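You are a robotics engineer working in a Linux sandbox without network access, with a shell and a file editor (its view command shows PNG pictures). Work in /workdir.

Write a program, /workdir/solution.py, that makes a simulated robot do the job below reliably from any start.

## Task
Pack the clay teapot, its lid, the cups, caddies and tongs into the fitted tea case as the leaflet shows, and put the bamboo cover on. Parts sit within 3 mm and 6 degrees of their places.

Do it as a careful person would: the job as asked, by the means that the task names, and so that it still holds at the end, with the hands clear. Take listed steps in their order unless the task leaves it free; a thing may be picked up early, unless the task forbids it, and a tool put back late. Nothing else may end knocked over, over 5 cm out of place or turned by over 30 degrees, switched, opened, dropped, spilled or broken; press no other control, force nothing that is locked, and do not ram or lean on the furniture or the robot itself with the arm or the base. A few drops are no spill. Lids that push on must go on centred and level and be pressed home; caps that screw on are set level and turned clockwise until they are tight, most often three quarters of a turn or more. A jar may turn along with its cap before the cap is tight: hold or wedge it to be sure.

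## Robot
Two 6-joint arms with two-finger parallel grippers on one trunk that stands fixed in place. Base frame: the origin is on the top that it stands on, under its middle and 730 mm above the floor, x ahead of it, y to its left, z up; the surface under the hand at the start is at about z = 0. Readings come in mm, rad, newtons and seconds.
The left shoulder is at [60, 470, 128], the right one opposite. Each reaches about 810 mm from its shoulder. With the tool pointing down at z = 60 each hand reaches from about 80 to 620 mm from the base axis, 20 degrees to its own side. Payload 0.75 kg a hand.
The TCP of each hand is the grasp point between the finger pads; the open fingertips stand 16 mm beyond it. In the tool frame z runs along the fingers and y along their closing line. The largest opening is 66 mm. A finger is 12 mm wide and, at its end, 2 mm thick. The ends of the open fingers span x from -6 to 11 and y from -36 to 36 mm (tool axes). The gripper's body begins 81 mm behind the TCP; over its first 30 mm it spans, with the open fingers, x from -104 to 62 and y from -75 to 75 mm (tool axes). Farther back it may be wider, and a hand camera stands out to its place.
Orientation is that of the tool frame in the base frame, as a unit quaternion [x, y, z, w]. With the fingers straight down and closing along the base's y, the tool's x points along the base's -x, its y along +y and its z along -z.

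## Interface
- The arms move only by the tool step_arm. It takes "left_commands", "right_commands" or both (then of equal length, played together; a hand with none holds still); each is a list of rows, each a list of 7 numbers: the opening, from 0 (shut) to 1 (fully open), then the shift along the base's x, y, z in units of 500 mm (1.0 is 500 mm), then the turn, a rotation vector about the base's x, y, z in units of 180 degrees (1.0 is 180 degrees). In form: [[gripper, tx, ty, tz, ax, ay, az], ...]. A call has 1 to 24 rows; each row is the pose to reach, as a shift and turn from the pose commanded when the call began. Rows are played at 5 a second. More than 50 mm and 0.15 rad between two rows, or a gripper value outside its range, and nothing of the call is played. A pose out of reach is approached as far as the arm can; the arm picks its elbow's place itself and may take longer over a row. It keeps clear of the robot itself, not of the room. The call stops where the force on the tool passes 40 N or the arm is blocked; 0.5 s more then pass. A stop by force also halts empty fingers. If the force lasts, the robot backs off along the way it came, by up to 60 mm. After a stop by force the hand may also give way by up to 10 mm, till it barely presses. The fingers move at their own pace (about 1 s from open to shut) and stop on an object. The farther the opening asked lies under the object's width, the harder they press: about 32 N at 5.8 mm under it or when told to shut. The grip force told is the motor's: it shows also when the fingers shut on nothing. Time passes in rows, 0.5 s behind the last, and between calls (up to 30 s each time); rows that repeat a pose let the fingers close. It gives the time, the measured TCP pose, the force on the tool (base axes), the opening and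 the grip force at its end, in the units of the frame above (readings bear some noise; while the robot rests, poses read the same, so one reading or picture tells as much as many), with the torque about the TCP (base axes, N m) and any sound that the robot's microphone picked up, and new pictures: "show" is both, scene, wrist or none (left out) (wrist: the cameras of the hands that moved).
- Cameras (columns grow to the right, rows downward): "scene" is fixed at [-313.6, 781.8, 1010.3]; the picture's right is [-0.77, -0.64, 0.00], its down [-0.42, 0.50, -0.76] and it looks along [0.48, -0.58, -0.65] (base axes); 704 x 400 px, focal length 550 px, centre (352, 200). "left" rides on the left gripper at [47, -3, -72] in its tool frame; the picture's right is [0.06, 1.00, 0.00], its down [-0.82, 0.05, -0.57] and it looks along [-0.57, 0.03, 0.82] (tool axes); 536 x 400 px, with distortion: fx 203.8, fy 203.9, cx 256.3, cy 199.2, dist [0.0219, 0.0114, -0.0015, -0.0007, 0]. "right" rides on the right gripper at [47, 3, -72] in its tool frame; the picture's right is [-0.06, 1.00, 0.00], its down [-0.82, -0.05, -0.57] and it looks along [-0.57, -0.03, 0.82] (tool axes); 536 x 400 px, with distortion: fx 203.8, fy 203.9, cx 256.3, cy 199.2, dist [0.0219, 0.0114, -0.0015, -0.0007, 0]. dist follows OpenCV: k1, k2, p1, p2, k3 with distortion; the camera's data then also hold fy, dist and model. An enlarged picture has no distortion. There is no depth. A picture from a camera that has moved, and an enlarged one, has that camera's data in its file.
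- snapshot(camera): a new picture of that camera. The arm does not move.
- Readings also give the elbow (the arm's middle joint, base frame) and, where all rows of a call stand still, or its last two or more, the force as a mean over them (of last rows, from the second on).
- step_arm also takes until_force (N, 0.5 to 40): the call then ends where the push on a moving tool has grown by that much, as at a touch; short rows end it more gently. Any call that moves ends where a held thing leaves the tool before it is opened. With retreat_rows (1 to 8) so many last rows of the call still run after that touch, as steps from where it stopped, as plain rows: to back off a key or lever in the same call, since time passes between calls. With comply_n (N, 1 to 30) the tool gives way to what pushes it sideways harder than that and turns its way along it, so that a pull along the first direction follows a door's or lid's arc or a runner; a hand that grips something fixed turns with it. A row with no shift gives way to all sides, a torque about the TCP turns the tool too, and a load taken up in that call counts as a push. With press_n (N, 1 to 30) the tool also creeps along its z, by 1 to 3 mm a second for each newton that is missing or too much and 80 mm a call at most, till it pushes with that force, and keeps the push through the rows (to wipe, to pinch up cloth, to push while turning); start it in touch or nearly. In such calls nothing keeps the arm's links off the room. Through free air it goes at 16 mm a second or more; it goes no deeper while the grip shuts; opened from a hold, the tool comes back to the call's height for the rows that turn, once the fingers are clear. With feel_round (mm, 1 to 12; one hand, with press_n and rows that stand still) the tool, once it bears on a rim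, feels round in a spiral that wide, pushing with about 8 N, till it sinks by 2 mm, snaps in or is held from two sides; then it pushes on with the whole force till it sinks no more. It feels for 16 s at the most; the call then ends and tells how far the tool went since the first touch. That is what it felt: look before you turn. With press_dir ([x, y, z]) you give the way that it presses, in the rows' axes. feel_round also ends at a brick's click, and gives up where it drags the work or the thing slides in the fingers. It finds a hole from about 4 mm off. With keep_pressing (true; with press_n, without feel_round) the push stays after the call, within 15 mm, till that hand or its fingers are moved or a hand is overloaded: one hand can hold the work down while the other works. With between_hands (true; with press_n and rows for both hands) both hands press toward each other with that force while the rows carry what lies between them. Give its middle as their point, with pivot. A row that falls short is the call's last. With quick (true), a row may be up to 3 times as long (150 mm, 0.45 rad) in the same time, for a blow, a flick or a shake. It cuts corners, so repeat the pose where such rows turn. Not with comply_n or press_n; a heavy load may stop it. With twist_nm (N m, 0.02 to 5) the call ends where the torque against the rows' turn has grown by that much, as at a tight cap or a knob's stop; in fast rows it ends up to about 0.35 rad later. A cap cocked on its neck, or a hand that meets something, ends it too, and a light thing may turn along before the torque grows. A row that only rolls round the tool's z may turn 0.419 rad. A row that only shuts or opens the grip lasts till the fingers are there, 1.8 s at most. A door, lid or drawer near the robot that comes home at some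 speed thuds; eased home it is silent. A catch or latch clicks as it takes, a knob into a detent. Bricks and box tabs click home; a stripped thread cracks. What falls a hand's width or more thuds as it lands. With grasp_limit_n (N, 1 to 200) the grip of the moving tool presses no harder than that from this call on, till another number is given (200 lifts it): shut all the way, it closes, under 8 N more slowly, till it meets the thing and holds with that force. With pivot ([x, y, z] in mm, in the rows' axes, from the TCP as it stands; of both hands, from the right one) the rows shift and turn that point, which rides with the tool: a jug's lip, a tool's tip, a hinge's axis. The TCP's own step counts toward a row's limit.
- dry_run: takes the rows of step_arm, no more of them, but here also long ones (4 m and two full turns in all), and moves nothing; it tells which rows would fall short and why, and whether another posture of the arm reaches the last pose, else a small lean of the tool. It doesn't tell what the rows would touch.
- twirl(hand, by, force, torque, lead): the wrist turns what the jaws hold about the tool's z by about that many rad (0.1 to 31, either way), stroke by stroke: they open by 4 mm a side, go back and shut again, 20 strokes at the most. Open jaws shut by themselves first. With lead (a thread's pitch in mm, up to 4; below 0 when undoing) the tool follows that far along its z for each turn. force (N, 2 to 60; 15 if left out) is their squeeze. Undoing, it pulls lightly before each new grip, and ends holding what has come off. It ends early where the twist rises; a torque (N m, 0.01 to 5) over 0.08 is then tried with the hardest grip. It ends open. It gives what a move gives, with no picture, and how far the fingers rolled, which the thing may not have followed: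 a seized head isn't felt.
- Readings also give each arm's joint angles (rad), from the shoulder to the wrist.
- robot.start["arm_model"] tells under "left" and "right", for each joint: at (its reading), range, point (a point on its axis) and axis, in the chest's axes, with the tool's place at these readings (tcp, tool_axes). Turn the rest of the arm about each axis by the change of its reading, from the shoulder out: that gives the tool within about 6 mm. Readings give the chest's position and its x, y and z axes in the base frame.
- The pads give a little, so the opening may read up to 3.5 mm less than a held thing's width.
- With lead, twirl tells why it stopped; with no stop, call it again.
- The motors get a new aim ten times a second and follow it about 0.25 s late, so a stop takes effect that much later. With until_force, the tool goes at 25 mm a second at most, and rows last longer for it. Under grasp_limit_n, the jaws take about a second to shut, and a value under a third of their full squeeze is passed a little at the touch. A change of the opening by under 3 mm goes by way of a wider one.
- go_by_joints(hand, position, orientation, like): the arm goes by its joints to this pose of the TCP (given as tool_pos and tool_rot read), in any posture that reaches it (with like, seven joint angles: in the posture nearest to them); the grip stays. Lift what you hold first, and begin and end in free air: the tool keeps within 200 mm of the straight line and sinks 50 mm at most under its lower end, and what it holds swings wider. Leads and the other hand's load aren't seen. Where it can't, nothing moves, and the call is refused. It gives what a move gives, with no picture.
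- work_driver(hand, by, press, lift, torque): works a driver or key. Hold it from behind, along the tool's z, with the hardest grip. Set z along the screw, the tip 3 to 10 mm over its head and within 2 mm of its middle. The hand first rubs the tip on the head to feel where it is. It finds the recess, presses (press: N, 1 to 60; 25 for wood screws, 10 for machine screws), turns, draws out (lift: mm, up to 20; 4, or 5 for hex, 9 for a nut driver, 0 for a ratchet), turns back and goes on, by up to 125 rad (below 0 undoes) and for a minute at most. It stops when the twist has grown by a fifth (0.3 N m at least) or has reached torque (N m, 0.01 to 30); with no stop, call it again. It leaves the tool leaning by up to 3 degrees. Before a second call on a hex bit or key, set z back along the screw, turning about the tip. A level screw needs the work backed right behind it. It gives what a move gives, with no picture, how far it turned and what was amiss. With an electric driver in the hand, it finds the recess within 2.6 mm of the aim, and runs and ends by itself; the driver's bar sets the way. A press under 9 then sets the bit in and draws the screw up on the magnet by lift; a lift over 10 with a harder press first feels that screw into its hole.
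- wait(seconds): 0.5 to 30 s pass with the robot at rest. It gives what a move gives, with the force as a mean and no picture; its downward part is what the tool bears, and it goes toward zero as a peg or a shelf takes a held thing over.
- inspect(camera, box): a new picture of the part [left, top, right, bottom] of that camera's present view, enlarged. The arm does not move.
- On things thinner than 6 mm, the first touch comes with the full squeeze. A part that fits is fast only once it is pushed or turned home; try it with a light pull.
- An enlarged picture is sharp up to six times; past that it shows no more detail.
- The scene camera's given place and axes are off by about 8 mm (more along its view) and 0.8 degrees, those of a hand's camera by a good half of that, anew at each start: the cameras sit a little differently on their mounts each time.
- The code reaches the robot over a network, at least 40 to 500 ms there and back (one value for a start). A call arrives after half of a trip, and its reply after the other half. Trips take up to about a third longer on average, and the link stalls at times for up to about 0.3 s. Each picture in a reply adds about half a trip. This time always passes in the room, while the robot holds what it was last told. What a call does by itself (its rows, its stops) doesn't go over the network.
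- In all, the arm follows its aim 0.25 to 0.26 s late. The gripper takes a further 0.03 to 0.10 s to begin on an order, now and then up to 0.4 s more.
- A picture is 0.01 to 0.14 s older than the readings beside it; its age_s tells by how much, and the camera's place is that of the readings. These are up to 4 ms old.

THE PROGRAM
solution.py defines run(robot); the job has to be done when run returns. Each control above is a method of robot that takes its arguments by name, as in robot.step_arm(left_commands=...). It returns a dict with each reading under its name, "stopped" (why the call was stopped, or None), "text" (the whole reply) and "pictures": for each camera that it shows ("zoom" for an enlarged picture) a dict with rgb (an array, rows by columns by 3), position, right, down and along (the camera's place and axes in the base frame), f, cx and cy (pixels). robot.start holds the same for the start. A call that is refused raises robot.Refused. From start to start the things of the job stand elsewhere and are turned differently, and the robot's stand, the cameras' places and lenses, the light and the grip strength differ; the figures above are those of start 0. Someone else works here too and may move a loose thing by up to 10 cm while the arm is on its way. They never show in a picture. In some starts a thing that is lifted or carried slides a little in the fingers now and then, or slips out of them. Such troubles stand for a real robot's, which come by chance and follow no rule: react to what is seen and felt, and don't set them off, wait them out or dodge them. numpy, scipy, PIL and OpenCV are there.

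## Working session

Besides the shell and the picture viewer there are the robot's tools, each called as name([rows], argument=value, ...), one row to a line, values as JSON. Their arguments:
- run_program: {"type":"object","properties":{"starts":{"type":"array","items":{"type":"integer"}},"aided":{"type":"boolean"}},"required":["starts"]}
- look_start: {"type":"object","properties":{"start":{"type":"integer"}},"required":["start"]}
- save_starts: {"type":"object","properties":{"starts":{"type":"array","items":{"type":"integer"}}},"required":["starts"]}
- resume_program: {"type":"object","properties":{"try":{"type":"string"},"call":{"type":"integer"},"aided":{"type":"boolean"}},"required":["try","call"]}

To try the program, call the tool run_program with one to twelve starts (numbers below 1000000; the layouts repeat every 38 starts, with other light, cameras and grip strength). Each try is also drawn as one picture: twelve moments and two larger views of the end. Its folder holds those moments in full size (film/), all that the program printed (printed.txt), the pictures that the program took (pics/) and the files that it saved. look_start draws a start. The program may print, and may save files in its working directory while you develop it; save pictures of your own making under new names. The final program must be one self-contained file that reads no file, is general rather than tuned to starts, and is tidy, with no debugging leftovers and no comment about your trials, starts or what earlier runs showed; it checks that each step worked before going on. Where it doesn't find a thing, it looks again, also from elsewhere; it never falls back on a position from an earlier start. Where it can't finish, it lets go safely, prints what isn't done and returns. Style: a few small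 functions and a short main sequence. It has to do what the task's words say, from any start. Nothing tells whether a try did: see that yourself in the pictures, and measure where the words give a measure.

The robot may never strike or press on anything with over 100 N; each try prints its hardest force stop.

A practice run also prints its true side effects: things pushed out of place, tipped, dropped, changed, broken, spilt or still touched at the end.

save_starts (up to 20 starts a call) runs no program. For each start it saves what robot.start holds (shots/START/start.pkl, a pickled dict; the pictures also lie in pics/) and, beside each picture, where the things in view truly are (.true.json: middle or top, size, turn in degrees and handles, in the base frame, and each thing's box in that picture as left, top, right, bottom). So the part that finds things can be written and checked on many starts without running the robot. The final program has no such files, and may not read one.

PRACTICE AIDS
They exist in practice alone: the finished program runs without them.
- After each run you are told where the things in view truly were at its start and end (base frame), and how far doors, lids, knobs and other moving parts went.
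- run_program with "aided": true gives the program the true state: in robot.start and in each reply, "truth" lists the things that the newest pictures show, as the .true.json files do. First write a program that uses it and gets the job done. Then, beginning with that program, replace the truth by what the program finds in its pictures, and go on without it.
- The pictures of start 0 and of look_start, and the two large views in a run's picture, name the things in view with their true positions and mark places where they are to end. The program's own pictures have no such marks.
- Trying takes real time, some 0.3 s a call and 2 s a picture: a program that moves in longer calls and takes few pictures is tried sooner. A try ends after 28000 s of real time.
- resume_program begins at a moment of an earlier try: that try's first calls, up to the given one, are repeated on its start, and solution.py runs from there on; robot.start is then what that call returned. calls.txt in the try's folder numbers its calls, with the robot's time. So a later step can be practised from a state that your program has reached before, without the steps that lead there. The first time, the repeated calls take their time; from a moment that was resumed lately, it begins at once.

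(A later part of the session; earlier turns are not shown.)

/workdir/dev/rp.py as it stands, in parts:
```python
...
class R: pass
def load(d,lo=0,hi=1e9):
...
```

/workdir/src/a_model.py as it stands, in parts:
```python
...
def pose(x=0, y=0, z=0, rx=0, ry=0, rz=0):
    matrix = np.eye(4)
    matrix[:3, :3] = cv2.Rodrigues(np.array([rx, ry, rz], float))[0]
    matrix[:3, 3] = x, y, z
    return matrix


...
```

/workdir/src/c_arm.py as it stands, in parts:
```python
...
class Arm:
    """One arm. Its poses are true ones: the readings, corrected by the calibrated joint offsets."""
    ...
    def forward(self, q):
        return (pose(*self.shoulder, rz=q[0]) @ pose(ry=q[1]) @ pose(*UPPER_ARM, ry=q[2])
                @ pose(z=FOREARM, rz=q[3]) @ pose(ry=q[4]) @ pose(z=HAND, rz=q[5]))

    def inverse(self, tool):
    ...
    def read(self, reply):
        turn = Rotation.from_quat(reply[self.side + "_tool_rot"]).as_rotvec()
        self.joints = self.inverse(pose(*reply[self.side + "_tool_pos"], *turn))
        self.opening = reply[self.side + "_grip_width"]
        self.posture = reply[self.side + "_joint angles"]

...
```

View /workdir/dev/a.png

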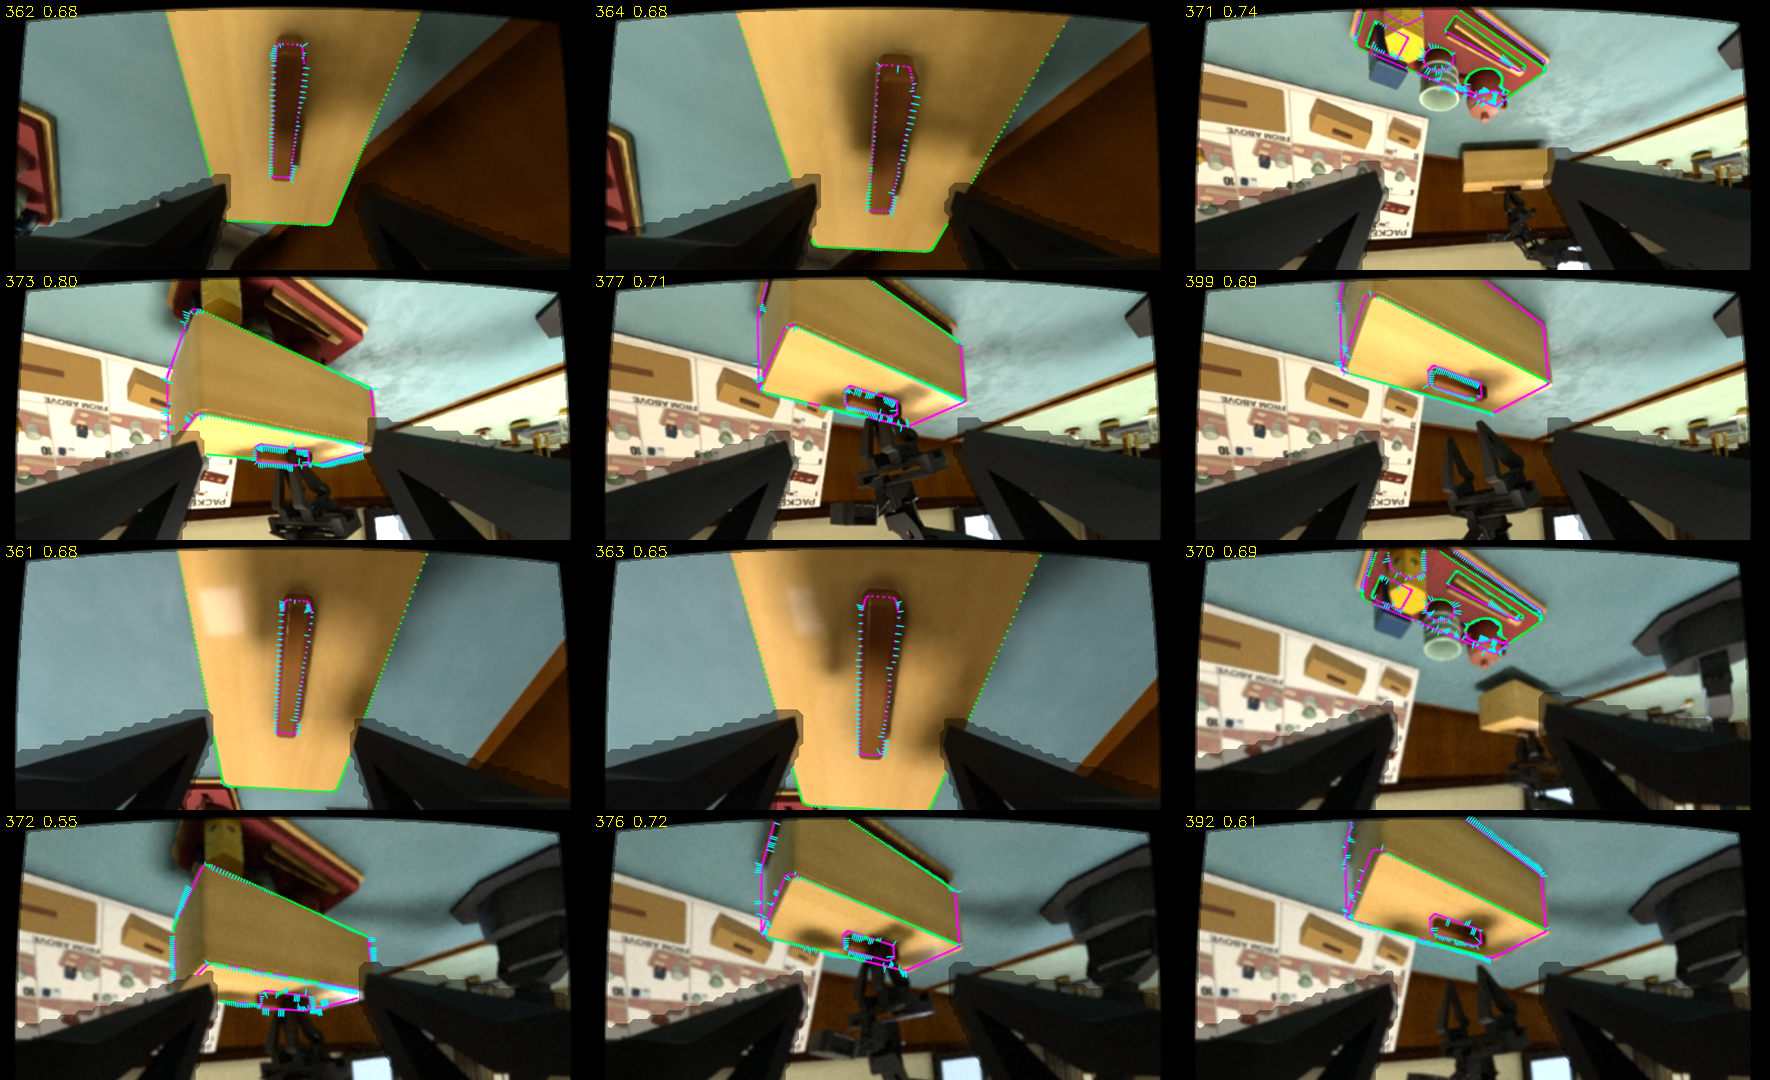

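```bash
cd /workdir && cat > dev/t9.py <<'E'
from rp import *
d,lo,hi=sys.argv[1],int(sys.argv[2]),int(sys.argv[3])
r=R();r.start,C=pickle.load(open(d+'/log.pkl','rb'));A={s:Arm(r,s) for s in('left','right')}
np.set_printoptions(formatter={'float':lambda x:'%5.1f'%x})
for i,(n,kw,rep) in enumerate(C):
    if n=='go_by_joints':
        a=A[kw['hand']];a.command=pose(*kw['position'],*Rotation.from_quat(kw['orientation']).as_rotvec());a.read(rep)
    if n=='step_arm':
        s='left' if 'left_commands' in kw else 'right';a=A[s];rows=kw[s+'_commands'];row=np.array(rows[-1]);c0=a.inverse(a.command);q0=a.joints
        p=a.command[:3,3]+row[1:4]*500;a.command=pose(0,0,0,*row[4:]*pi)@a.command;a.command[:3,3]=p;a.read(rep)
        if rep['stopped']:a.command=a.forward(a.joints)
        c=a.inverse(a.command)
        if lo<=i+1<=hi:print(i+1,s[0],len(rows),'%.1f'%rep['time'],'dcmd',(c-c0)*1e3,'dq',(a.joints-q0)*1e3,'lag',(c-a.joints)*1e3,a.opening)
E
python3 dev/t9.py runs/009_start1 61 84; python3 dev/t9.py runs/009_start22 227 252
```

```text
61 l 5 128.1 dcmd [  8.0  42.8  82.7 -10.0 -89.6 -10.8] dq [  5.9  37.2  93.2  -8.0 -93.4  -4.7] lag [  2.7  -5.7  -0.8  -2.8  -7.0  -5.8] 66.0
63 l 4 129.8 dcmd [ -1.2  26.9  48.1  10.4 -82.9  -3.1] dq [  1.1  30.1  41.6   4.8 -81.1  -3.9] lag [  0.3  -8.8   5.7   2.8  -8.8  -5.1] 38.0
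64 l 2 130.8 dcmd [ -4.0   2.6  10.8   1.8 -13.5   0.4] dq [ -0.6   4.6  10.1   0.2 -14.5  -5.9] lag [ -3.1 -10.9   6.4   4.5  -7.8   1.1] 38.0
65 l 2 131.9 dcmd [ -0.9   0.9   5.9   1.7  -7.1   6.0] dq [ -0.8   0.5  12.1   5.9  -9.5  -0.2] lag [ -3.2 -10.5   0.2   0.3  -5.5   7.3] 38.0
66 l 2 133.4 dcmd [  0.0   0.0   0.0   0.0   0.0   0.0] dq [ -0.5   4.0   0.5   1.8  -2.4   5.8] lag [ -2.6 -14.5  -0.2  -1.5  -3.1   1.5] 13.2
67 l 4 134.8 dcmd [ -0.4 -51.3 -84.7   2.7 112.1   4.7] dq [ -3.3 -12.3 -81.2   0.8 114.2   5.2] lag [  0.2 -53.4  -3.8   0.4  -5.2   1.0] 13.2
68 l 8 137.0 dcmd [-271.5 -241.1 318.5  -9.7 -46.0 -314.8] dq [-265.7 -273.7 327.3  -8.1 -56.2 -309.8] lag [ -5.5 -20.8 -12.5  -1.2   5.0  -4.0] 13.2
70 l 4 138.8 dcmd [ -5.9  25.6  57.4  11.1 -74.2  -7.1] dq [ -9.2   7.6  47.6   8.4 -68.8  -7.4] lag [ -2.2  -2.8  -2.7   1.5  -0.4  -3.7] 13.2
72 l 4 140.6 dcmd [  6.6  16.9  50.2  -1.8 -68.3  -1.6] dq [  2.3  14.5  51.3  -0.2 -66.7  -3.0] lag [  2.0  -0.4  -3.8  -0.0  -2.0  -2.2] 13.2
74 l 2 141.9 dcmd [  0.7   1.9  33.3   2.7 -42.6  -0.1] dq [  0.6   4.0  31.7   1.1 -40.1  -1.4] lag [  2.2  -2.5  -2.2   1.6  -4.6  -1.0] 13.2
76 l 2 143.3 dcmd [  2.4 -42.5  18.4  -6.1 -22.5   5.4] dq [  2.5   1.2  13.2   0.6 -19.2   3.8] lag [  2.1 -46.2   3.0  -5.1  -7.9   0.6] 13.2
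78 l 2 144.8 dcmd [ -5.8  -4.1   7.3  -1.2  -8.2   0.0] dq [ -2.5  -4.7   5.6  -1.8  -6.1  -2.1] lag [ -1.3 -45.6   4.7  -4.6 -10.1   2.8] 13.2
80 l 2 146.1 dcmd [  4.9  -0.6   5.5   0.5  -6.4  -0.3] dq [ -0.5  -3.2   6.6   0.2  -7.9  -1.0] lag [  4.2 -43.1   3.6  -4.3  -8.6   3.5] 13.2
82 l 2 147.5 dcmd [  1.6  42.8   2.8  -0.5  -4.2   0.7] dq [  3.1  -2.0   9.5  -3.5 -14.1   6.4] lag [  2.7   1.7  -3.0  -1.4   1.3  -2.1] 13.2
84 l 2 149.0 dcmd [  7.0 -56.3  37.2 -15.5 -51.8  19.3] dq [  5.4 -15.2  27.3 -12.0 -38.6   8.4] lag [  4.3 -39.4   6.8  -4.9 -11.8   8.8] 13.2
227 r 4 323.9 dcmd [  1.2  39.8  68.8  -3.7 -107.5   6.5] dq [ -3.0  44.0  65.5  -2.1 -102.3   4.9] lag [  0.9  -2.8   8.1  -1.6 -11.9   0.8] 66.0
229 r 4 325.8 dcmd [  4.6  57.7  58.7 -11.8 -120.1  26.4] dq [ -0.1  54.5  60.9  -3.7 -120.9  13.8] lag [  5.6   0.4   5.9  -9.7 -11.1  13.4] 66.0
230 r 2 326.9 dcmd [  3.8  12.0   6.9  -7.0 -18.7   8.6] dq [  9.2  11.4   9.8 -17.9 -24.1  21.7] lag [  0.2   1.0   3.0   1.2  -5.8   0.3] 66.0
231 r 2 328.1 dcmd [ -4.3   7.4   2.1   9.5  -7.3 -12.4] dq [ -1.9   7.5   6.2  13.0 -11.9 -10.5] lag [ -2.2   0.9  -1.1  -2.3  -1.2  -1.6] 66.0
232 r 2 330.0 dcmd [  0.0   0.0   0.0   0.0   0.0   0.0] dq [ -0.6   2.9   0.4  -1.0   1.0  -2.7] lag [ -1.6  -2.0  -1.5  -1.3  -2.2   1.1] 53.5
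233 r 4 331.5 dcmd [ -0.0 -118.1 -83.3   7.9 153.7 -14.4] dq [  0.3 -91.5 -68.5   4.5 147.0 -13.6] lag [ -2.0 -28.6 -16.2   2.0   4.6   0.3] 53.5
234 r 10 334.4 dcmd [-382.4 657.0 -1128.6  81.8 513.0 -418.6] dq [-380.5 634.1 -1125.5  77.9 508.8 -415.2] lag [ -3.9  -5.7 -19.3   5.9   8.7  -3.1] 53.5
236 r 4 336.3 dcmd [ -3.4  12.0 101.7   5.7 -99.8  -3.5] dq [ -3.9  10.9  83.7   7.7 -90.8  -2.2] lag [ -3.4  -4.5  -1.3   3.9  -0.3  -4.4] 53.1
238 r 3 338.0 dcmd [  1.1 -34.7  70.6  -7.5 -85.1  10.7] dq [ -0.5   2.9  67.9  -6.7 -80.7   3.7] lag [ -1.8 -42.2   1.5   3.1  -4.7   2.6] 53.1
240 r 2 339.4 dcmd [ -0.4  -2.5  14.3   8.6 -19.2   9.2] dq [ -0.1   1.0  11.7   3.8 -13.2  12.5] lag [ -2.1 -45.7   4.1   7.9 -10.7  -0.8] 53.1
242 r 2 340.9 dcmd [  0.1  -3.7   6.1   3.4  -9.4   6.3] dq [  0.5  -2.9   6.8   4.3  -8.6   3.3] lag [ -2.5 -46.5   3.4   6.9 -11.5   2.3] 53.1
244 r 2 342.4 dcmd [  4.8  -0.2  -0.1  -9.0  -2.1   6.2] dq [ -0.9  -1.0   4.0   2.4  -6.8   5.4] lag [  3.2 -45.7  -0.8  -4.5  -6.9   3.1] 53.1
246 r 2 343.9 dcmd [ -7.0  42.9  16.5  15.3 -22.6 -23.1] dq [  0.1   0.7  20.2   2.8 -27.6 -15.3] lag [ -3.9  -3.4  -4.5   8.1  -1.9  -4.8] 53.1
247 r 2 344.9 dcmd [  0.0   3.4   7.8   0.2 -11.2  -0.5] dq [ -0.0   3.8   9.3   1.3 -15.9   0.2] lag [ -3.9  -3.9  -5.9   7.0   2.8  -5.5] 53.1
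248 r 2 346.0 dcmd [  0.0   3.5   7.6   0.2 -11.1  -0.5] dq [ -0.0   4.4   3.2  -0.7  -9.4  -0.4] lag [ -3.9  -4.7  -1.6   7.9   1.0  -5.6] 53.1
249 r 2 347.1 dcmd [ -0.0   3.7   7.4   0.2 -11.0  -0.5] dq [ -1.0   0.1   3.4   3.2 -11.5  -2.6] lag [ -2.9  -1.1   2.3   4.9   1.5  -3.5] 53.5
250 r 2 348.2 dcmd [  0.0   3.8   7.1  -9.2 -11.0  -0.5] dq [ -1.3   0.7   1.1   0.3  -6.2  -1.7] lag [ -1.6   2.0   8.3  -4.7  -3.3  -2.3] 52.8
252 r 1 349.4 dcmd [  1.7 -27.1 -17.5   6.8   3.2   1.8] dq [  0.2  -1.6   0.4  -0.1   1.2   0.3] lag [ -0.1 -23.4  -9.6   2.2  -1.3  -0.9] 52.5
```

```bash
cd /workdir && ls && ls src dev runs && wc -l src/* && cat src/a_model.py
```

```text
dev
pics
runs
shots
solution.py
src
start0
dev:
a.png
an1.py
an10.py
an11.py
an12.py
an2.py
an3.py
an4.py
an5.py
an6.py
an7.py
an8.py
an9.py
b.png
build.sh
cal.pkl
caseobs.pkl
exlib.py
gen.py
grid.py
kin.py
lay.png
lay.py
m0.png
m1.png
m2.png
m3.png
mont.py
objobs.pkl
rect.py
rp.py
shapes.pkl
show.py
t1.py
t2.py
t3.py
t4.py
t5.py
t5.txt
t6.py
t7.py
t8.py
t9.py
vis.py
wide.pkl

runs:
002_start1
004_start1
005_start1
006_start1
006_start2
006_start3
007_start17
007_start22
007_start29
007_start37
007_start6
007_start9
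008_start1
008_start9
009_start1
009_start22
009_start9

src:
a_model.py
b_vision.py
c_arm.py
d_job.py
z_debug.py
  223 src/a_model.py
  154 src/b_vision.py
  220 src/c_arm.py
  184 src/d_job.py
   90 src/z_debug.py
  871 total
"""Packs the tea set into its fitted case and puts the bamboo cover on.

The hand cameras find each thing by fitting its outline to the pictures. Views
of the case calibrate both arms. Every part is measured again in the fingers,
steered over its place by sight, lowered until it rests, and checked afterwards.
Lengths are in mm, angles in rad, and poses are 4 x 4 matrices.
"""
from dataclasses import dataclass
from functools import lru_cache
from itertools import product

import cv2
import numpy as np
from numpy import pi
from numpy.linalg import inv, norm
from scipy.optimize import least_squares
from scipy.spatial import ConvexHull
from scipy.spatial.transform import Rotation

DEG = pi / 180
UP = np.array([0.0, 0.0, 1.0])


class Trouble(Exception):
    """A step did not work out."""


# ---------------------------------------------------------------- geometry

def pose(x=0, y=0, z=0, rx=0, ry=0, rz=0):
    matrix = np.eye(4)
    matrix[:3, :3] = cv2.Rodrigues(np.array([rx, ry, rz], float))[0]
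    matrix[:3, 3] = x, y, z
    return matrix


def coords(matrix):
    return np.r_[matrix[:3, 3], Rotation.from_matrix(matrix[:3, :3]).as_rotvec()]


def apply(matrix, points):
    return points @ matrix[:3, :3].T + matrix[:3, 3]


def unit(vectors):
    return vectors / np.maximum(norm(vectors, axis=-1, keepdims=True), 1e-9)


def apart(a, b):
    """Distance and angle between two poses."""
    step = coords(inv(a) @ b)
    return norm(step[:3]), norm(step[3:])


def ring(radius, z, x=0, y=0, count=40, start=0, end=None):
    angles = np.linspace(start, 2 * pi if end is None else end, count, end is not None)
    return np.c_[x + radius * np.cos(angles), y + radius * np.sin(angles), np.full(count, z)]


def rounded(half_x, half_y, radius, z, x=0, y=0):
    corners = enumerate([(1, 1), (-1, 1), (-1, -1), (1, -1)])
    return np.vstack([ring(radius, z, x + i * (half_x - radius), y + j * (half_y - radius),
                           4, k * pi / 2, (k + 1) * pi / 2) for k, (i, j) in corners])


def box(xs, ys, zs):
    return np.array(list(product(xs, ys, zs)), float)


def lathe(*profile, count=40):
    return np.vstack([ring(radius, z, count=count) for radius, z in profile])


def block(half_x, half_y, radius, bottom, top, bevel=0):
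    levels = [(0, bottom), (0, top - bevel), (bevel, top)]
    return np.vstack([rounded(half_x - cut, half_y - cut, radius - cut, z) for cut, z in levels])


def tube(radius, *path):
    """Convex pieces of a tube along (x, z) points."""
    centres = np.array([(x, 0, z) for x, z in path], float)
    circle = ring(radius, 0, count=12)
    rings = [centre + circle[:, :1] * np.cross([0, 1, 0], along) + circle * [0, 1, 0]
             for centre, along in zip(centres, unit(np.gradient(centres, axis=0)))]
    return [np.r_[a, b] for a, b in zip(rings, rings[1:])]


class Shape:
    """Convex solids, the rims of the hollows in their tops, and points along all edges."""

    def __init__(self, solids, rims=(), step=3):
        self.planes, edges = [], []
        for corners in solids:
            hull = ConvexHull(corners)
            faces = hull.equations[:, :3]
            self.planes.append(np.unique(hull.equations.round(4), axis=0))
            edges += [(*corners[np.delete(hull.simplices[i], k)], faces[i], faces[j])
                      for (i, k), j in np.ndenumerate(hull.neighbors)
                      if i < j and faces[i] @ faces[j] < 0.9999]
        for rim in rims:
            edges += [(a, b, UP, unit(np.cross(UP, b - a))) for a, b in zip(np.roll(rim, 1, 0), rim)]
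        samples = []
        for a, b, *faces in edges:
            count = round(norm(b - a) / step + 0.25)
            samples += [(a + (b - a) * (i + 0.5) / count, unit(b - a), *faces) for i in range(count)]
        self.points, self.along, *self.faces = np.array(samples).transpose(1, 0, 2)
        self.size = np.ptp(self.points, axis=0)
        self.middle = self.points.min(0) + self.size / 2

    def gap(self, points):
        """How far points lie outside the shape, at least."""
        return np.min([(points @ p[:, :3].T + p[:, 3]).max(1) for p in self.planes], axis=0)

    def hides(self, points, eye, margin):
        hidden = np.zeros(len(points), bool)
        for planes in self.planes:
            near, far = (p @ planes[:, :3].T + planes[:, 3] - margin for p in (points, eye))
            cut = near / (near - far + 1e-9)
            hidden |= (np.where(far < near, cut, 0).max(1, initial=0)
                       < np.where(far > near, cut, 1).min(1, initial=1))
        return hidden

    def outline(self, eye):
        """The edge points that show from the eye, and their directions away from the surface."""
        sight = unit(eye - self.points)
        first, second = self.faces
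        one, two = ((sight * face).sum(1) for face in self.faces)
        shown = np.flatnonzero((one * two < 0) | ((one > 0) & ((first * second).sum(1) < 0.4)))
        shown = shown[~self.hides(self.points[shown], eye, -0.15)]
        lower = np.where(one * two < 0, one < two, first[:, 2] < second[:, 2])
        outward = unit(np.cross(self.along, sight))
        behind = np.where(lower[:, None], first, second) + (one * two < 0)[:, None] * (first + second) * 9
        outward *= np.sign((outward * behind).sum(1))[:, None]
        return self.points[shown], self.along[shown], outward[shown]


# ---------------------------------------------------------------- the things

# A material's colours lie along a line in the plane of log(red / green), log(blue / green).
FOAM = (0.75, -0.08), (1.15, -0.25), 0.13
CLAY = (0.29, -0.15), (0.62, -0.38), 0.09
BAMBOO = (0.18, -0.4), (0.27, -0.8), 0.11
YELLOW = (0.13, -0.25), (0.29, -1.8), 0.12
BLUE = (0.0, 0.05), (-0.55, 0.37), 0.07
CELADON = (-0.1, -0.14), (-0.25, -0.34), 0.06
PAPER = (0.02, -0.07), (0.07, -0.14), 0.08


@dataclass(eq=False)
class Kind:
    name: str
    shape: Shape
    colour: tuple = ()
    symmetry: int = 1


TONG = np.r_[box([-42.6], [2.9, 5.7], [0, 18]), box([65], [7.1, 9.9], [0, 18])]
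TONGS = Kind("tongs", Shape([TONG, TONG * [1, -1, 1], np.r_[
    box([-65], [-4.85, 4.85], [0, 18]), box([-42.6], [-5.7, 5.7], [0, 18])]]), BAMBOO)
TEAPOT = Kind("teapot", Shape([
    lathe((27.5, 0), (28.9, 2), (28.9, 48.5), (25.4, 59), (24.4, 60)),
    *tube(4.15, (-28, 10), (-40, 10), (-45.7, 12.3), (-48, 18), (-48, 38.3), (-45.7, 44), (-40, 46.3), (-27, 46.3)),
    *tube(4.8, (27, 29.8), (40, 37.5), (48, 54.3))], [ring(20.85, 60)]), CLAY)
LID = Kind("lid", Shape([lathe((24, 7.7), (24.5, 8.3), (24.5, 8.9), (23.5, 9.9), (10, 13.5)),
                         lathe((6.2, 13.5), (7.05, 25.3), (6.3, 26), count=16), lathe((19.5, 0), (19.5, 7.7))]), CLAY, 24)
CUP = Kind("cup", Shape([lathe((15, 0), (27.25, 36.5), (27.15, 37.3), (26.45, 38))], [ring(24.7, 38)]), CELADON, 24)
SQUARE = Kind("square caddy", Shape([block(18.85, 18.85, 2.9, 0, 62, 1.3)]), BLUE, 4)
HEXAGON = Kind("six-sided caddy", Shape([lathe((21.95, 0), (21.9, 61.9), count=6)]), YELLOW, 6)
COVER = Kind("cover", Shape([block(132, 62, 7.4, 0, 91), block(40, 7.1, 2, 91, 110.5, 1.2)]), BAMBOO, 2)
CASE = Kind("case", Shape([block(125.75, 55.75, 5.3, 10, 24)], [
    np.r_[ring(30.1, 24, -60, 17, 48, -169 * DEG, 169 * DEG), box([-116], [22.7, 11.3], [24])],
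    ring(20.75, 24, 25, 17), rounded(20.1, 20.1, 2, 24, 94, 27), ring(23.25, 24, 94, -27, 6),
    np.r_[box([-91.1], [-30.9, -43.1], [24]), box([41.1], [-48.2, -25.8], [24])]]), FOAM)
LEAFLET = Kind("leaflet", Shape([np.r_[box([-210, 210], [-96, 96], [0]), box([-210, 210], [35], [265])]], step=8), PAPER)

FINGER = [np.r_[box(inner_x, [inner_y], [z]), box(outer_x, [outer_y], [z])]
          for z, inner_x, inner_y, outer_x, outer_y in [
              (16, (-1, 10.5), 0, (-1, 10.5), 2), (-15, (-8.7, 17.4), 2, (-5, 14), 20),
              (-35, (-15, 23), 4, (-10, 18), 33), (-70, (-24, 26), 6, (-24, 26), 42)]]


@lru_cache(None)
def fingers(opening):
    return Shape([(np.r_[a, b] + [0, opening / 2, 0]) * [1, side, 1]
                  for a, b in zip(FINGER, FINGER[1:]) for side in (1, -1)], step=8)


@dataclass(eq=False)
class Thing:
    kind: Kind
    pose: np.ndarray
    support: float = 0.0


@dataclass
class Grip:
    """Where the pads take a kind, how wide it is there, at which turns, and how hard (N)."""
    point: tuple
    width: float
    turns: range
    force: float


GRIPS = {
    TONGS: Grip((-10, 0, 14.5), 14, range(0, 360, 180), 25),
    TEAPOT: Grip((0, 0, 42), 58, range(0, 360, 180), 25),
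    LID: Grip((0, 0, 19.5), 13.5, range(0, 360, 15), 20),
    CUP: Grip((0, 0, 34), 54.5, range(0, 360, 15), 15),
    SQUARE: Grip((0, 0, 47), 37.7, range(0, 360, 90), 25),
    HEXAGON: Grip((0, 0, 47), 38, range(0, 360, 60), 25),
    COVER: Grip((0, 0, 99), 14.2, range(0, 360, 180), 200),
}

# In the leaflet's order: each part, its place in the case's frame, and how deep it sinks in there.
PACKING = [
    (TONGS, pose(-25, -37, 14), 10),
    (TEAPOT, pose(-60, 17, 10), 14),
    (LID, pose(-60, 17, 62.3), 8),
    *[(CUP, pose(25, 17, 10 + 10 * level), 14) for level in range(4)],
    (SQUARE, pose(94, 27, 10), 14),
    (HEXAGON, pose(94, -27, 10), 14),
    (COVER, pose(0, 0, 10), 14),
]
```

```bash
cd /workdir && cat src/b_vision.py
```

```text
# ---------------------------------------------------------------- seeing

def sample(image, pixels):
    pixels = pixels.astype(np.float32)
    return cv2.remap(image, pixels[..., 0], pixels[..., 1], cv2.INTER_LINEAR)


class View:
    """An undistorted picture of a hand camera, with the joint readings it was taken at."""

    def __init__(self, arm, picture):
        self.arm, self.joints = arm, arm.joints
        self.lens = np.array([[picture["f"], 0, picture["cx"] - 0.25],
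                              [0, picture["fy"], picture["cy"] - 0.25], [0, 0, 1]])
        rgba = np.dstack([picture["rgb"], np.ones(picture["rgb"].shape[:2])]).astype(np.float32)
        rgba = cv2.undistort(rgba, self.lens, np.array(picture["dist"]))
        red, green, blue, valid = cv2.split(cv2.GaussianBlur(rgba, (0, 0), 0.6))
        self.tones = np.dstack([(red + green + blue) / 3, 2 * (red - green), 2 * (blue - green)])
        self.chroma = np.log((np.dstack([red, blue]) + 4) / (green[..., None] + 4))
        rays = self.rays(np.mgrid[2:valid.shape[1]:4, 2:valid.shape[0]:4].T)
        hidden = fingers(round(arm.opening)).hides(
            apply(arm.mount, 200 * rays.reshape(-1, 3)), arm.mount[:3, 3], 1)
        hidden = cv2.resize(np.float32(hidden.reshape(rays.shape[:2])), valid.shape[::-1])
        self.clear = cv2.erode(np.float32(valid - hidden > 0.6), np.ones((5, 5)), borderValue=0)

    @property
    def camera(self):
        return self.arm.true_pose(self.joints) @ self.arm.mount

    def rays(self, pixels):
        return np.insert(pixels, 2, 1, axis=-1) @ inv(self.lens).T

    def project(self, points):
        """Pixels of points that are given in the camera's frame."""
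        scaled = points[..., :2] / np.maximum(points[..., 2:], 0.01)
        return (scaled * self.lens.diagonal()[:2] + self.lens[:2, 2]).clip(-1e4, 1e4)

    def likeness(self, colour):
        """From 0 to 1, how well each pixel suits a material."""
        start, end, width = (np.float32(value) for value in colour)
        offset, line = self.chroma - self.arm.tint - start, end - start
        miss = offset - (offset @ line / (line @ line)).clip(0, 1)[..., None] * line
        return np.float32(1 / (1 + ((miss ** 2).sum(-1) / width ** 2) ** 2))

    def outline(self, shape, where):
        """Edge points of a shape, their pixels and the outward normals there."""
        local = inv(self.camera) @ where
        points, along, outward = shape.outline(inv(local)[:3, 3])
        pixels, ahead, beside = (self.project(apply(local, points + 0.1 * d)) for d in (0, along, outward))
        normals = unit(ahead - pixels)[:, ::-1] * [1, -1]
        return points, pixels, normals * np.sign(((beside - pixels) * normals).sum(1))[:, None]

    def shows(self, points, others=()):
        """Which points of the room are in the picture and not behind the fingers or other things."""
        camera = self.camera
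        shown = sample(self.clear, self.project(apply(inv(camera), points))[None])[0] > 0.9
        for other in others:
            back = inv(other.pose)
            shown[shown] = ~other.kind.shape.hides(apply(back, points[shown]), (back @ camera)[:3, 3], 1)
        return shown


def find_edges(view, layers, pixels, normals, reach):
    """How far along each normal the likeliest edge lies, and how well it suits the thing."""
    steps = np.arange(-reach - 2, reach + 2.01, 0.5)
    lines = pixels[:, None] + steps[:, None] * normals[:, None]
    sideways = normals[:, None, ::-1] * [1, -1]
    profile = sum(sample(layers, lines + k * sideways) for k in (-1.5, 0, 1.5)) / 3
    strength = norm(profile[:, 5:-1, :3] - profile[:, 1:-5, :3], axis=-1)
    inside, outside = profile[:, 1:-7, 3], profile[:, 7:-1, 3]
    before, here, after = strength[:, :-2], strength[:, 1:-1], strength[:, 2:]
    offsets = steps[4:-4] + ((after - before) / np.maximum(4 * (2 * here - before - after), 1e-6)).clip(-0.5, 0.5)
    merit = (here >= before) * (here > after) * (here > 4) * np.sqrt(here) * (0.2 + inside)
    if reach > 3:
        merit *= 1.3 - outside
    best = np.arange(len(pixels)), (merit * np.exp(-0.5 * (offsets / reach) ** 2)).argmax(1)
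    return offsets[best], (merit[best] > 0) * np.minimum(0.3 + inside[best], 1) * np.minimum(here[best] / 10, 1)


def fit(view, kind, guess, slack, reach, others=()):
    """Fits a thing's edges to the picture, starting up to reach (mm) off.

    Slack tells how far it may plausibly lie from the guess, along and about its own axes.
    The result's support is the share of its outline that the picture bears out.
    """
    layers = np.dstack([view.tones, view.likeness(kind.colour)])
    to_camera, where, stiffness = inv(view.camera), guess, 1 / np.square(slack)
    scale = view.lens[0, 0] / max(apply(to_camera @ guess, kind.shape.middle)[2], 80)
    for span in np.geomspace(max(reach * scale, 3), 1.5, 7):
        points, pixels, normals = view.outline(kind.shape, where)
        shown = view.shows(apply(where, points), others)
        if shown.sum() < 12:
            return Thing(kind, guess)
        points, pixels, normals = points[shown], pixels[shown], normals[shown]
        offsets, trust = find_edges(view, layers, pixels, normals, span)
        edges = pixels + offsets[:, None] * normals
        for _ in range(4):
            misses, *nudged = (((edges - view.project(apply(to_camera @ where, points + d))) * normals).sum(1)
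                               for d in (0, *np.eye(3) / 100))
            slopes = 100 * (misses - nudged).T
            slopes = np.c_[slopes, np.cross(points, slopes)]
            weighted = slopes.T * trust / (max(span / 4, 0.4) ** 2 + misses ** 2) / 8
            where = where @ pose(*np.linalg.solve(weighted @ slopes + np.diag(stiffness),
                                                  weighted @ misses - stiffness * coords(inv(guess) @ where)))
    hits = trust @ (abs(misses) < max(0.8, 0.6 * scale))
    return Thing(kind, where, hits / max(shown.sum(), 0.25 * len(shown)))


ON_TABLE = 15, 15, 1.5, DEG / 2, DEG / 2, 10 * DEG


def slide(view, signs, shape, guess):
    """Slides an outline over the picture to where it best bounds the colour marked in signs."""
    _, pixels, normals = view.outline(shape, guess)
    camera, middle = view.camera, apply(guess, shape.middle)
    centre = apply(inv(camera), middle)
    step = np.clip(shape.size.max() * view.lens[0, 0] / centre[2] / 50, 1.5, 6)
    shifts = np.mgrid[-12:13, -12:13].reshape(2, -1).T * step
    some = slice(None, None, len(pixels) // 120 + 1)
    inner, outer = (sample(signs, (pixels + k * step * normals)[some] + shifts[:, None]) for k in (-0.8, 0.8))
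    scores = ((inner - outer) * (inner * outer != 0)).mean(1)
    ray = camera[:3, :3] @ view.rays(view.project(centre) + shifts[scores.argmax()])
    found = camera[:3, 3] + ray * (middle[2] - camera[2, 3]) / min(ray[2], -0.01)
    return scores.max(), pose(*found - middle) @ guess


def recognise(view, kind, spot, others=(), slack=ON_TABLE):
    """The best fit of a kind of thing about a spot on the table, however it is turned."""
    signs = (2 * view.likeness(kind.colour) - 1) * view.clear
    guesses = [pose(*spot, rz=yaw) for yaw in np.arange(0, 2 * pi / kind.symmetry - 0.01, 7.5 * DEG)]
    slid = sorted((slide(view, signs, kind.shape, guess) for guess in guesses), key=lambda pair: -pair[0])
    reach = 3 + kind.shape.size.max() / 25
    return max((fit(view, kind, where, slack, reach, others) for _, where in slid[:4]), key=lambda thing: thing.support)


TABLE = np.mgrid[-60:800:4, -600:600:4].transpose(1, 2, 0).astype(float)


def spots(views, kind, count):
    """The places on the table where the views best agree on a patch of the kind's colour."""
    plane = np.insert(TABLE, 2, kind.shape.middle[2], axis=-1)
    total, weights = 0, 1e-9
    for view in views:
        local = apply(inv(view.camera), plane)
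        pixels = view.project(local)
        weight = sample(view.clear, pixels) / (local ** 2).sum(-1)
        total, weights = total + weight * sample(view.likeness(kind.colour), pixels), weights + weight
    blur = kind.shape.size[:2].mean() / 14
    patches = (cv2.GaussianBlur(total / weights, (0, 0), blur)
               - 0.7 * cv2.GaussianBlur(total / weights, (0, 0), 2 * blur))
    peaks = (patches == cv2.dilate(patches, np.ones((11, 11)))) & (patches > 0.02)
    return TABLE[peaks][np.argsort(-patches[peaks])[:count]]
```

```bash
cd /workdir && cat src/c_arm.py
```

```text
# ---------------------------------------------------------------- the arms

UPPER_ARM, FOREARM, HAND, REACH = (59.55, 0, 300), 300, 199.8, 590
LIMITS = np.array([[-3.05, -1.81, 0.04, -3.05, 0.2, -3.05], [3.05, 1.22, 3.1, 3.05, 2.19, 3.05]])
PADS = pose(3.5, 0, 12.5)
GRIPPER = Kind("gripper", Shape([*(box([x, x + 83], [y, y + 50], [-111, -81]) for x in (-104, -21) for y in (-75, -25, 25)),
                                 box([25, 75], [-25, 25], [-81, -55]), box([-50, 50], [-50, 50], [-245, -111])], step=14))
STAND = Thing(Kind("stand", Shape([
    lathe((50, 0), (50, 36), count=16), np.r_[ring(38, 36, count=8), ring(32, 110, -25, count=8)],
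    np.r_[ring(22, 110, -25, count=8), ring(22, 450, -140, count=8)],
    *(lathe((radius, 0), (radius, top), count=16) + [60, y, 0]
      for radius, top in ((110, 18), (62, 150)) for y in (470, -470))], step=30)), pose())


class Arm:
    """One arm. Its poses are true ones: the readings, corrected by the calibrated joint offsets."""

    def __init__(self, robot, side):
        self.robot, self.side, self.sign = robot, side, 1 if side == "left" else -1
        self.shoulder = np.array([60, 470 * self.sign, 128])
        self.offsets, self.tint, self.grip = np.zeros(6), np.zeros(2, np.float32), 1.0
        # How far a joint's command has to lead it, falling and rising, against friction and weight.
        self.lead = np.array([[-3, -44, -18, -5, -7, -5], [3, -3, 4, 5, 5, 5]]) / 1000
        self.rising = np.ones(6, int)
        self.read(robot.start)
        picture = robot.start["pictures"][side]
        axes = Rotation.from_matrix(np.c_[picture["right"], picture["down"], picture["along"]])
        self.mount = self.given_mount = inv(self.tool) @ pose(*picture["position"], *axes.as_rotvec())
        self.command = self.tool
        self.home = pose(250, 470 * self.sign, 280, ry=pi)

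    def forward(self, q):
        return (pose(*self.shoulder, rz=q[0]) @ pose(ry=q[1]) @ pose(*UPPER_ARM, ry=q[2])
                @ pose(z=FOREARM, rz=q[3]) @ pose(ry=q[4]) @ pose(z=HAND, rz=q[5]))

    def inverse(self, tool):
        wrist = tool[:3, 3] - HAND * tool[:3, 2] - self.shoulder
        span, upper, crank = norm(wrist), norm(UPPER_ARM), np.arctan2(UPPER_ARM[0], UPPER_ARM[2])
        bend = np.arccos(np.clip((span ** 2 - upper ** 2 - FOREARM ** 2) / (2 * upper * FOREARM), -1, 1))
        lift = np.arccos(wrist[2] / span) - np.arctan2(FOREARM * np.sin(bend), upper + FOREARM * np.cos(bend))
        swing = np.arctan2(wrist[1], wrist[0])
        rest = pose(ry=-lift - bend) @ pose(rz=-swing) @ tool
        return np.array([swing, lift - crank, bend + crank, np.arctan2(rest[1, 2], rest[0, 2]),
                         np.arccos(rest[2, 2].clip(-1, 1)), np.arctan2(rest[2, 1], -rest[2, 0])])

    def true_pose(self, joints):
        return self.forward(joints + self.offsets)

    @property
    def tool(self):
        return self.true_pose(self.joints)

    def strain(self, tool):
        """A cost that grows as the arm straightens, and is infinite out of its range."""
        joints = self.inverse(tool)
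        slack = (joints - self.offsets - LIMITS) * [[1], [-1]]
        return max(1.3 - joints[2], 0) ** 2 if joints[2] > 0.62 and slack.min() > 0.06 else np.inf

    def drawn_in(self, tool):
        """The pose, shifted level toward the shoulder if the arm would be nearly straight there."""
        wrist = tool[:3, 3] - HAND * tool[:3, 2] - self.shoulder
        excess = norm(wrist[:2]) - np.sqrt(max(REACH ** 2 - wrist[2] ** 2, 0))
        return pose(*-max(excess, 0) * unit(wrist[:2])) @ tool

    def read(self, reply):
        turn = Rotation.from_quat(reply[self.side + "_tool_rot"]).as_rotvec()
        self.joints = self.inverse(pose(*reply[self.side + "_tool_pos"], *turn))
        self.opening = reply[self.side + "_grip_width"]
        self.posture = reply[self.side + "_joint angles"]

    def anchor(self):
        """Sets the commanded pose outright, as all rows count from it."""
        self.read(self.robot.go_by_joints(
            hand=self.side, position=self.command[:3, 3].tolist(), like=self.posture,
            orientation=Rotation.from_matrix(self.command[:3, :3]).as_quat().tolist()))

    def play(self, commands, **options):
        for first in range(0, len(commands), 24):
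            batch = commands[first:first + 24]
            rows = [[self.grip, *(aim - self.command)[:3, 3] / 500, *coords(aim @ inv(self.command))[3:] / pi]
                    for aim in batch]
            reply = self.robot.step_arm(**{self.side + "_commands": rows}, **options)
            self.read(reply)
            self.command = batch[-1]
            if reply["stopped"]:
                self.command = self.forward(self.joints)
                raise Trouble(reply["stopped"])

    def follow(self, path, learn=True):
        """Moves through true poses, leading each joint by what it lags; in free air, learns that lag."""
        commands, last = [self.command], self.joints
        for tool in path:
            joints = self.inverse(tool) - self.offsets
            self.rising = np.where(abs(joints - last) > 0.0006, joints > last, self.rising)
            aim, last = joints + np.choose(self.rising, self.lead), joints
            step = coords(inv(commands[-1]) @ self.forward(aim))
            count = int(max(norm(step[:3]) / 48, norm(step[3:]) / 0.145)) + 1
            commands += [commands[-1] @ pose(*step * (k + 1) / count) for k in range(count)]
        self.play(commands[1:])
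        if learn:
            self.lead[self.rising, range(6)] += 0.7 * (last - self.joints).clip(-0.01, 0.01)

    def glide(self, goal, pace=20, learn=True):
        """Moves in a straight line, by pace (mm) a row."""
        start = self.tool
        step = coords(inv(start) @ goal)
        count = int(norm(step[:3]) / pace) + 1
        self.follow([start @ pose(*step * share) for share in np.linspace(0, 1, count + 1).clip(0.1 / count)], learn)

    def set_fingers(self, opening, **options):
        self.grip = min(opening / 66, 1)
        self.play([self.command] * 2, **options)

    def look(self):
        return View(self, self.robot.snapshot(camera=self.side)["pictures"][self.side])


def calibrate(arms, sightings):
    """Finds joint offsets and camera mounts from views, each with the case's pose in its camera's frame.

    Gives the case's pose in the room, and how badly each sighting fits.
    """
    first = sightings[0][0].camera @ sightings[0][1]
    spread = np.r_[([0.06] * 6 + [6] * 3 + [0.008] * 3) * 2, 100, 100, 1]

    def adopt(values):
        values = values * spread
        for arm, own in zip(arms, values[:24].reshape(2, 12)):
            arm.offsets, arm.mount = own[:6], arm.given_mount @ pose(*own[6:])
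        return pose(*first[:2, 3] + values[24:26], rz=np.arctan2(first[1, 0], first[0, 0]) + values[26])

    def misses(case):
        return np.array([coords(inv(case) @ view.camera @ local) / norm(local[:3, 3]) * 230
                         for view, local in sightings]) / [0.4, 0.4, 0.6, 0.003, 0.003, 0.002]

    best = least_squares(lambda values: np.r_[misses(adopt(values)).ravel(), values], np.zeros(27),
                         loss="soft_l1", f_scale=3)
    case = adopt(best.x)
    return case, norm(misses(case), axis=1)


# ---------------------------------------------------------------- planning

def clearance(points, things):
    least = 25
    for thing in things:
        shape, local = thing.kind.shape, apply(inv(thing.pose), points)
        near = local[(abs(local - shape.middle) < shape.size / 2 + max(least, 0)).all(1)]
        if len(near):
            least = min(least, shape.gap(near).min())
    return least


def hand_points(opening):
    return np.r_[GRIPPER.shape.points, fingers(round(min(opening, 66))).points]


def sweep(arm, start, end):
    """Poses along a straight way on which the hand turns about the vertical, as its wrist allows."""
    a, b = arm.inverse(start), arm.inverse(end)
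    rough = (b - a) @ [1, 0, 0, 0, 0, -1]
    heading = np.arctan2(end[1, 1], end[0, 1]) - np.arctan2(start[1, 1], start[0, 1])
    turn = rough + (heading - rough + pi) % (2 * pi) - pi
    shift, lean = (end - start)[:3, 3], coords(inv(start) @ pose(rz=-turn) @ end)[3:]
    count = int(max(norm(shift) / 32, (abs(turn) + norm(lean)) / 0.13)) + 1
    return [pose(*start[:3, 3] + share * shift, rz=share * turn) @ pose(*-start[:3, 3]) @ start
            @ pose(0, 0, 0, *share * lean) for share in np.linspace(0, 1, count + 1)[1:]]


def route(arm, goal, obstacles, load=None):
    """A free way to the goal: up, across (by a detour if need be) and down."""
    start, points = arm.tool, hand_points(66)
    if load:
        points = np.r_[points, apply(inv(start) @ load.pose, load.kind.shape.points[::4])]
    hang = max(-(points @ end[2, :3]).min() for end in (start, goal))
    margin = min(12, *(clearance(apply(end, points), obstacles) - 2 for end in (start, goal)))
    detours = [None, *product((300, 200), (200 * arm.sign, 50 * arm.sign))]
    for detour, floor in product(detours, (90 if load else 130, 140, 220)):
        high = [pose(z=max(floor + hang - end[2, 3], 0)) @ end for end in (start, goal)]
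        turning = [pose(*detour - end[:2, 3]) @ end for end in high] if detour else []
        stops = [start, high[0], *turning, high[1], goal]
        path = [arm.drawn_in(tool) for a, b in zip(stops, stops[1:]) if not np.allclose(a, b) for tool in sweep(arm, a, b)]
        jumps = np.diff([arm.inverse(tool) for tool in [start, *path]], axis=0)
        if abs(jumps).max() < 0.6 and all(arm.strain(tool) < np.inf and clearance(apply(tool, points), obstacles) > margin
                                          for tool in path[1:]):
            return path
    raise Trouble("no free way")


def plan(arms, thing, target, around_thing, around_target):
    """The easiest arm, grasp (in the thing's frame) and turn of the thing about its place."""
    grip, options = GRIPS[thing.kind], []
    points = hand_points(grip.width + 24)

    def cost(arm, tool, rise, obstacles):
        strain = max(arm.strain(pose(z=z) @ tool @ pose(rz=roll)) for z, roll in ((0, 0), (rise, 0.1), (rise, -0.1)))
        if strain == np.inf:
            return strain
        room = clearance(np.vstack([apply(pose(z=z) @ tool, points) for z in (0, 40)]), obstacles)
        return 4 * strain + 8 / room if room > 1.5 else np.inf

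    for arm, lean in product(arms, (0, -10, 10, -20, 20, -30, 30, -40, 40)):
        grasps = {turn: pose(*grip.point, rz=turn * DEG) @ pose(ry=pi + lean * DEG) @ inv(PADS) for turn in grip.turns}
        take = {turn: cost(arm, thing.pose @ grasp, 40, around_thing) for turn, grasp in grasps.items()}
        put = {turn: cost(arm, target @ grasp, 100 if thing.kind is COVER else 45, around_target) for turn, grasp in grasps.items()}
        options += [(take[a] + put[b] + ((lean + 8) / 30) ** 2 + 0.05 * apart(thing.pose, target @ pose(rz=(b - a) * DEG))[1],
                     arm, grasps[a], pose(rz=(b - a) * DEG))
                    for a, b in product(take, put) if (b - a) % (360 // thing.kind.symmetry) == 0 and take[a] + put[b] < np.inf]
    if not options:
        raise Trouble("no hand can reach it")
    return min(options, key=lambda option: option[0])[1:]


def viewpoint(arm, target, distance, lean=0, roll=0, swing=0):
    """A tool pose with the target clear in the camera's view; it leans toward the arm's shoulder."""
    x, y = np.subtract(target, arm.shoulder)[:2]
    return (pose(*target, rz=np.arctan2(y, x) + swing * DEG) @ pose(ry=pi - lean * DEG)
            @ pose(rz=roll * DEG) @ pose(0.14 * distance - 37, 0, -distance))
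```

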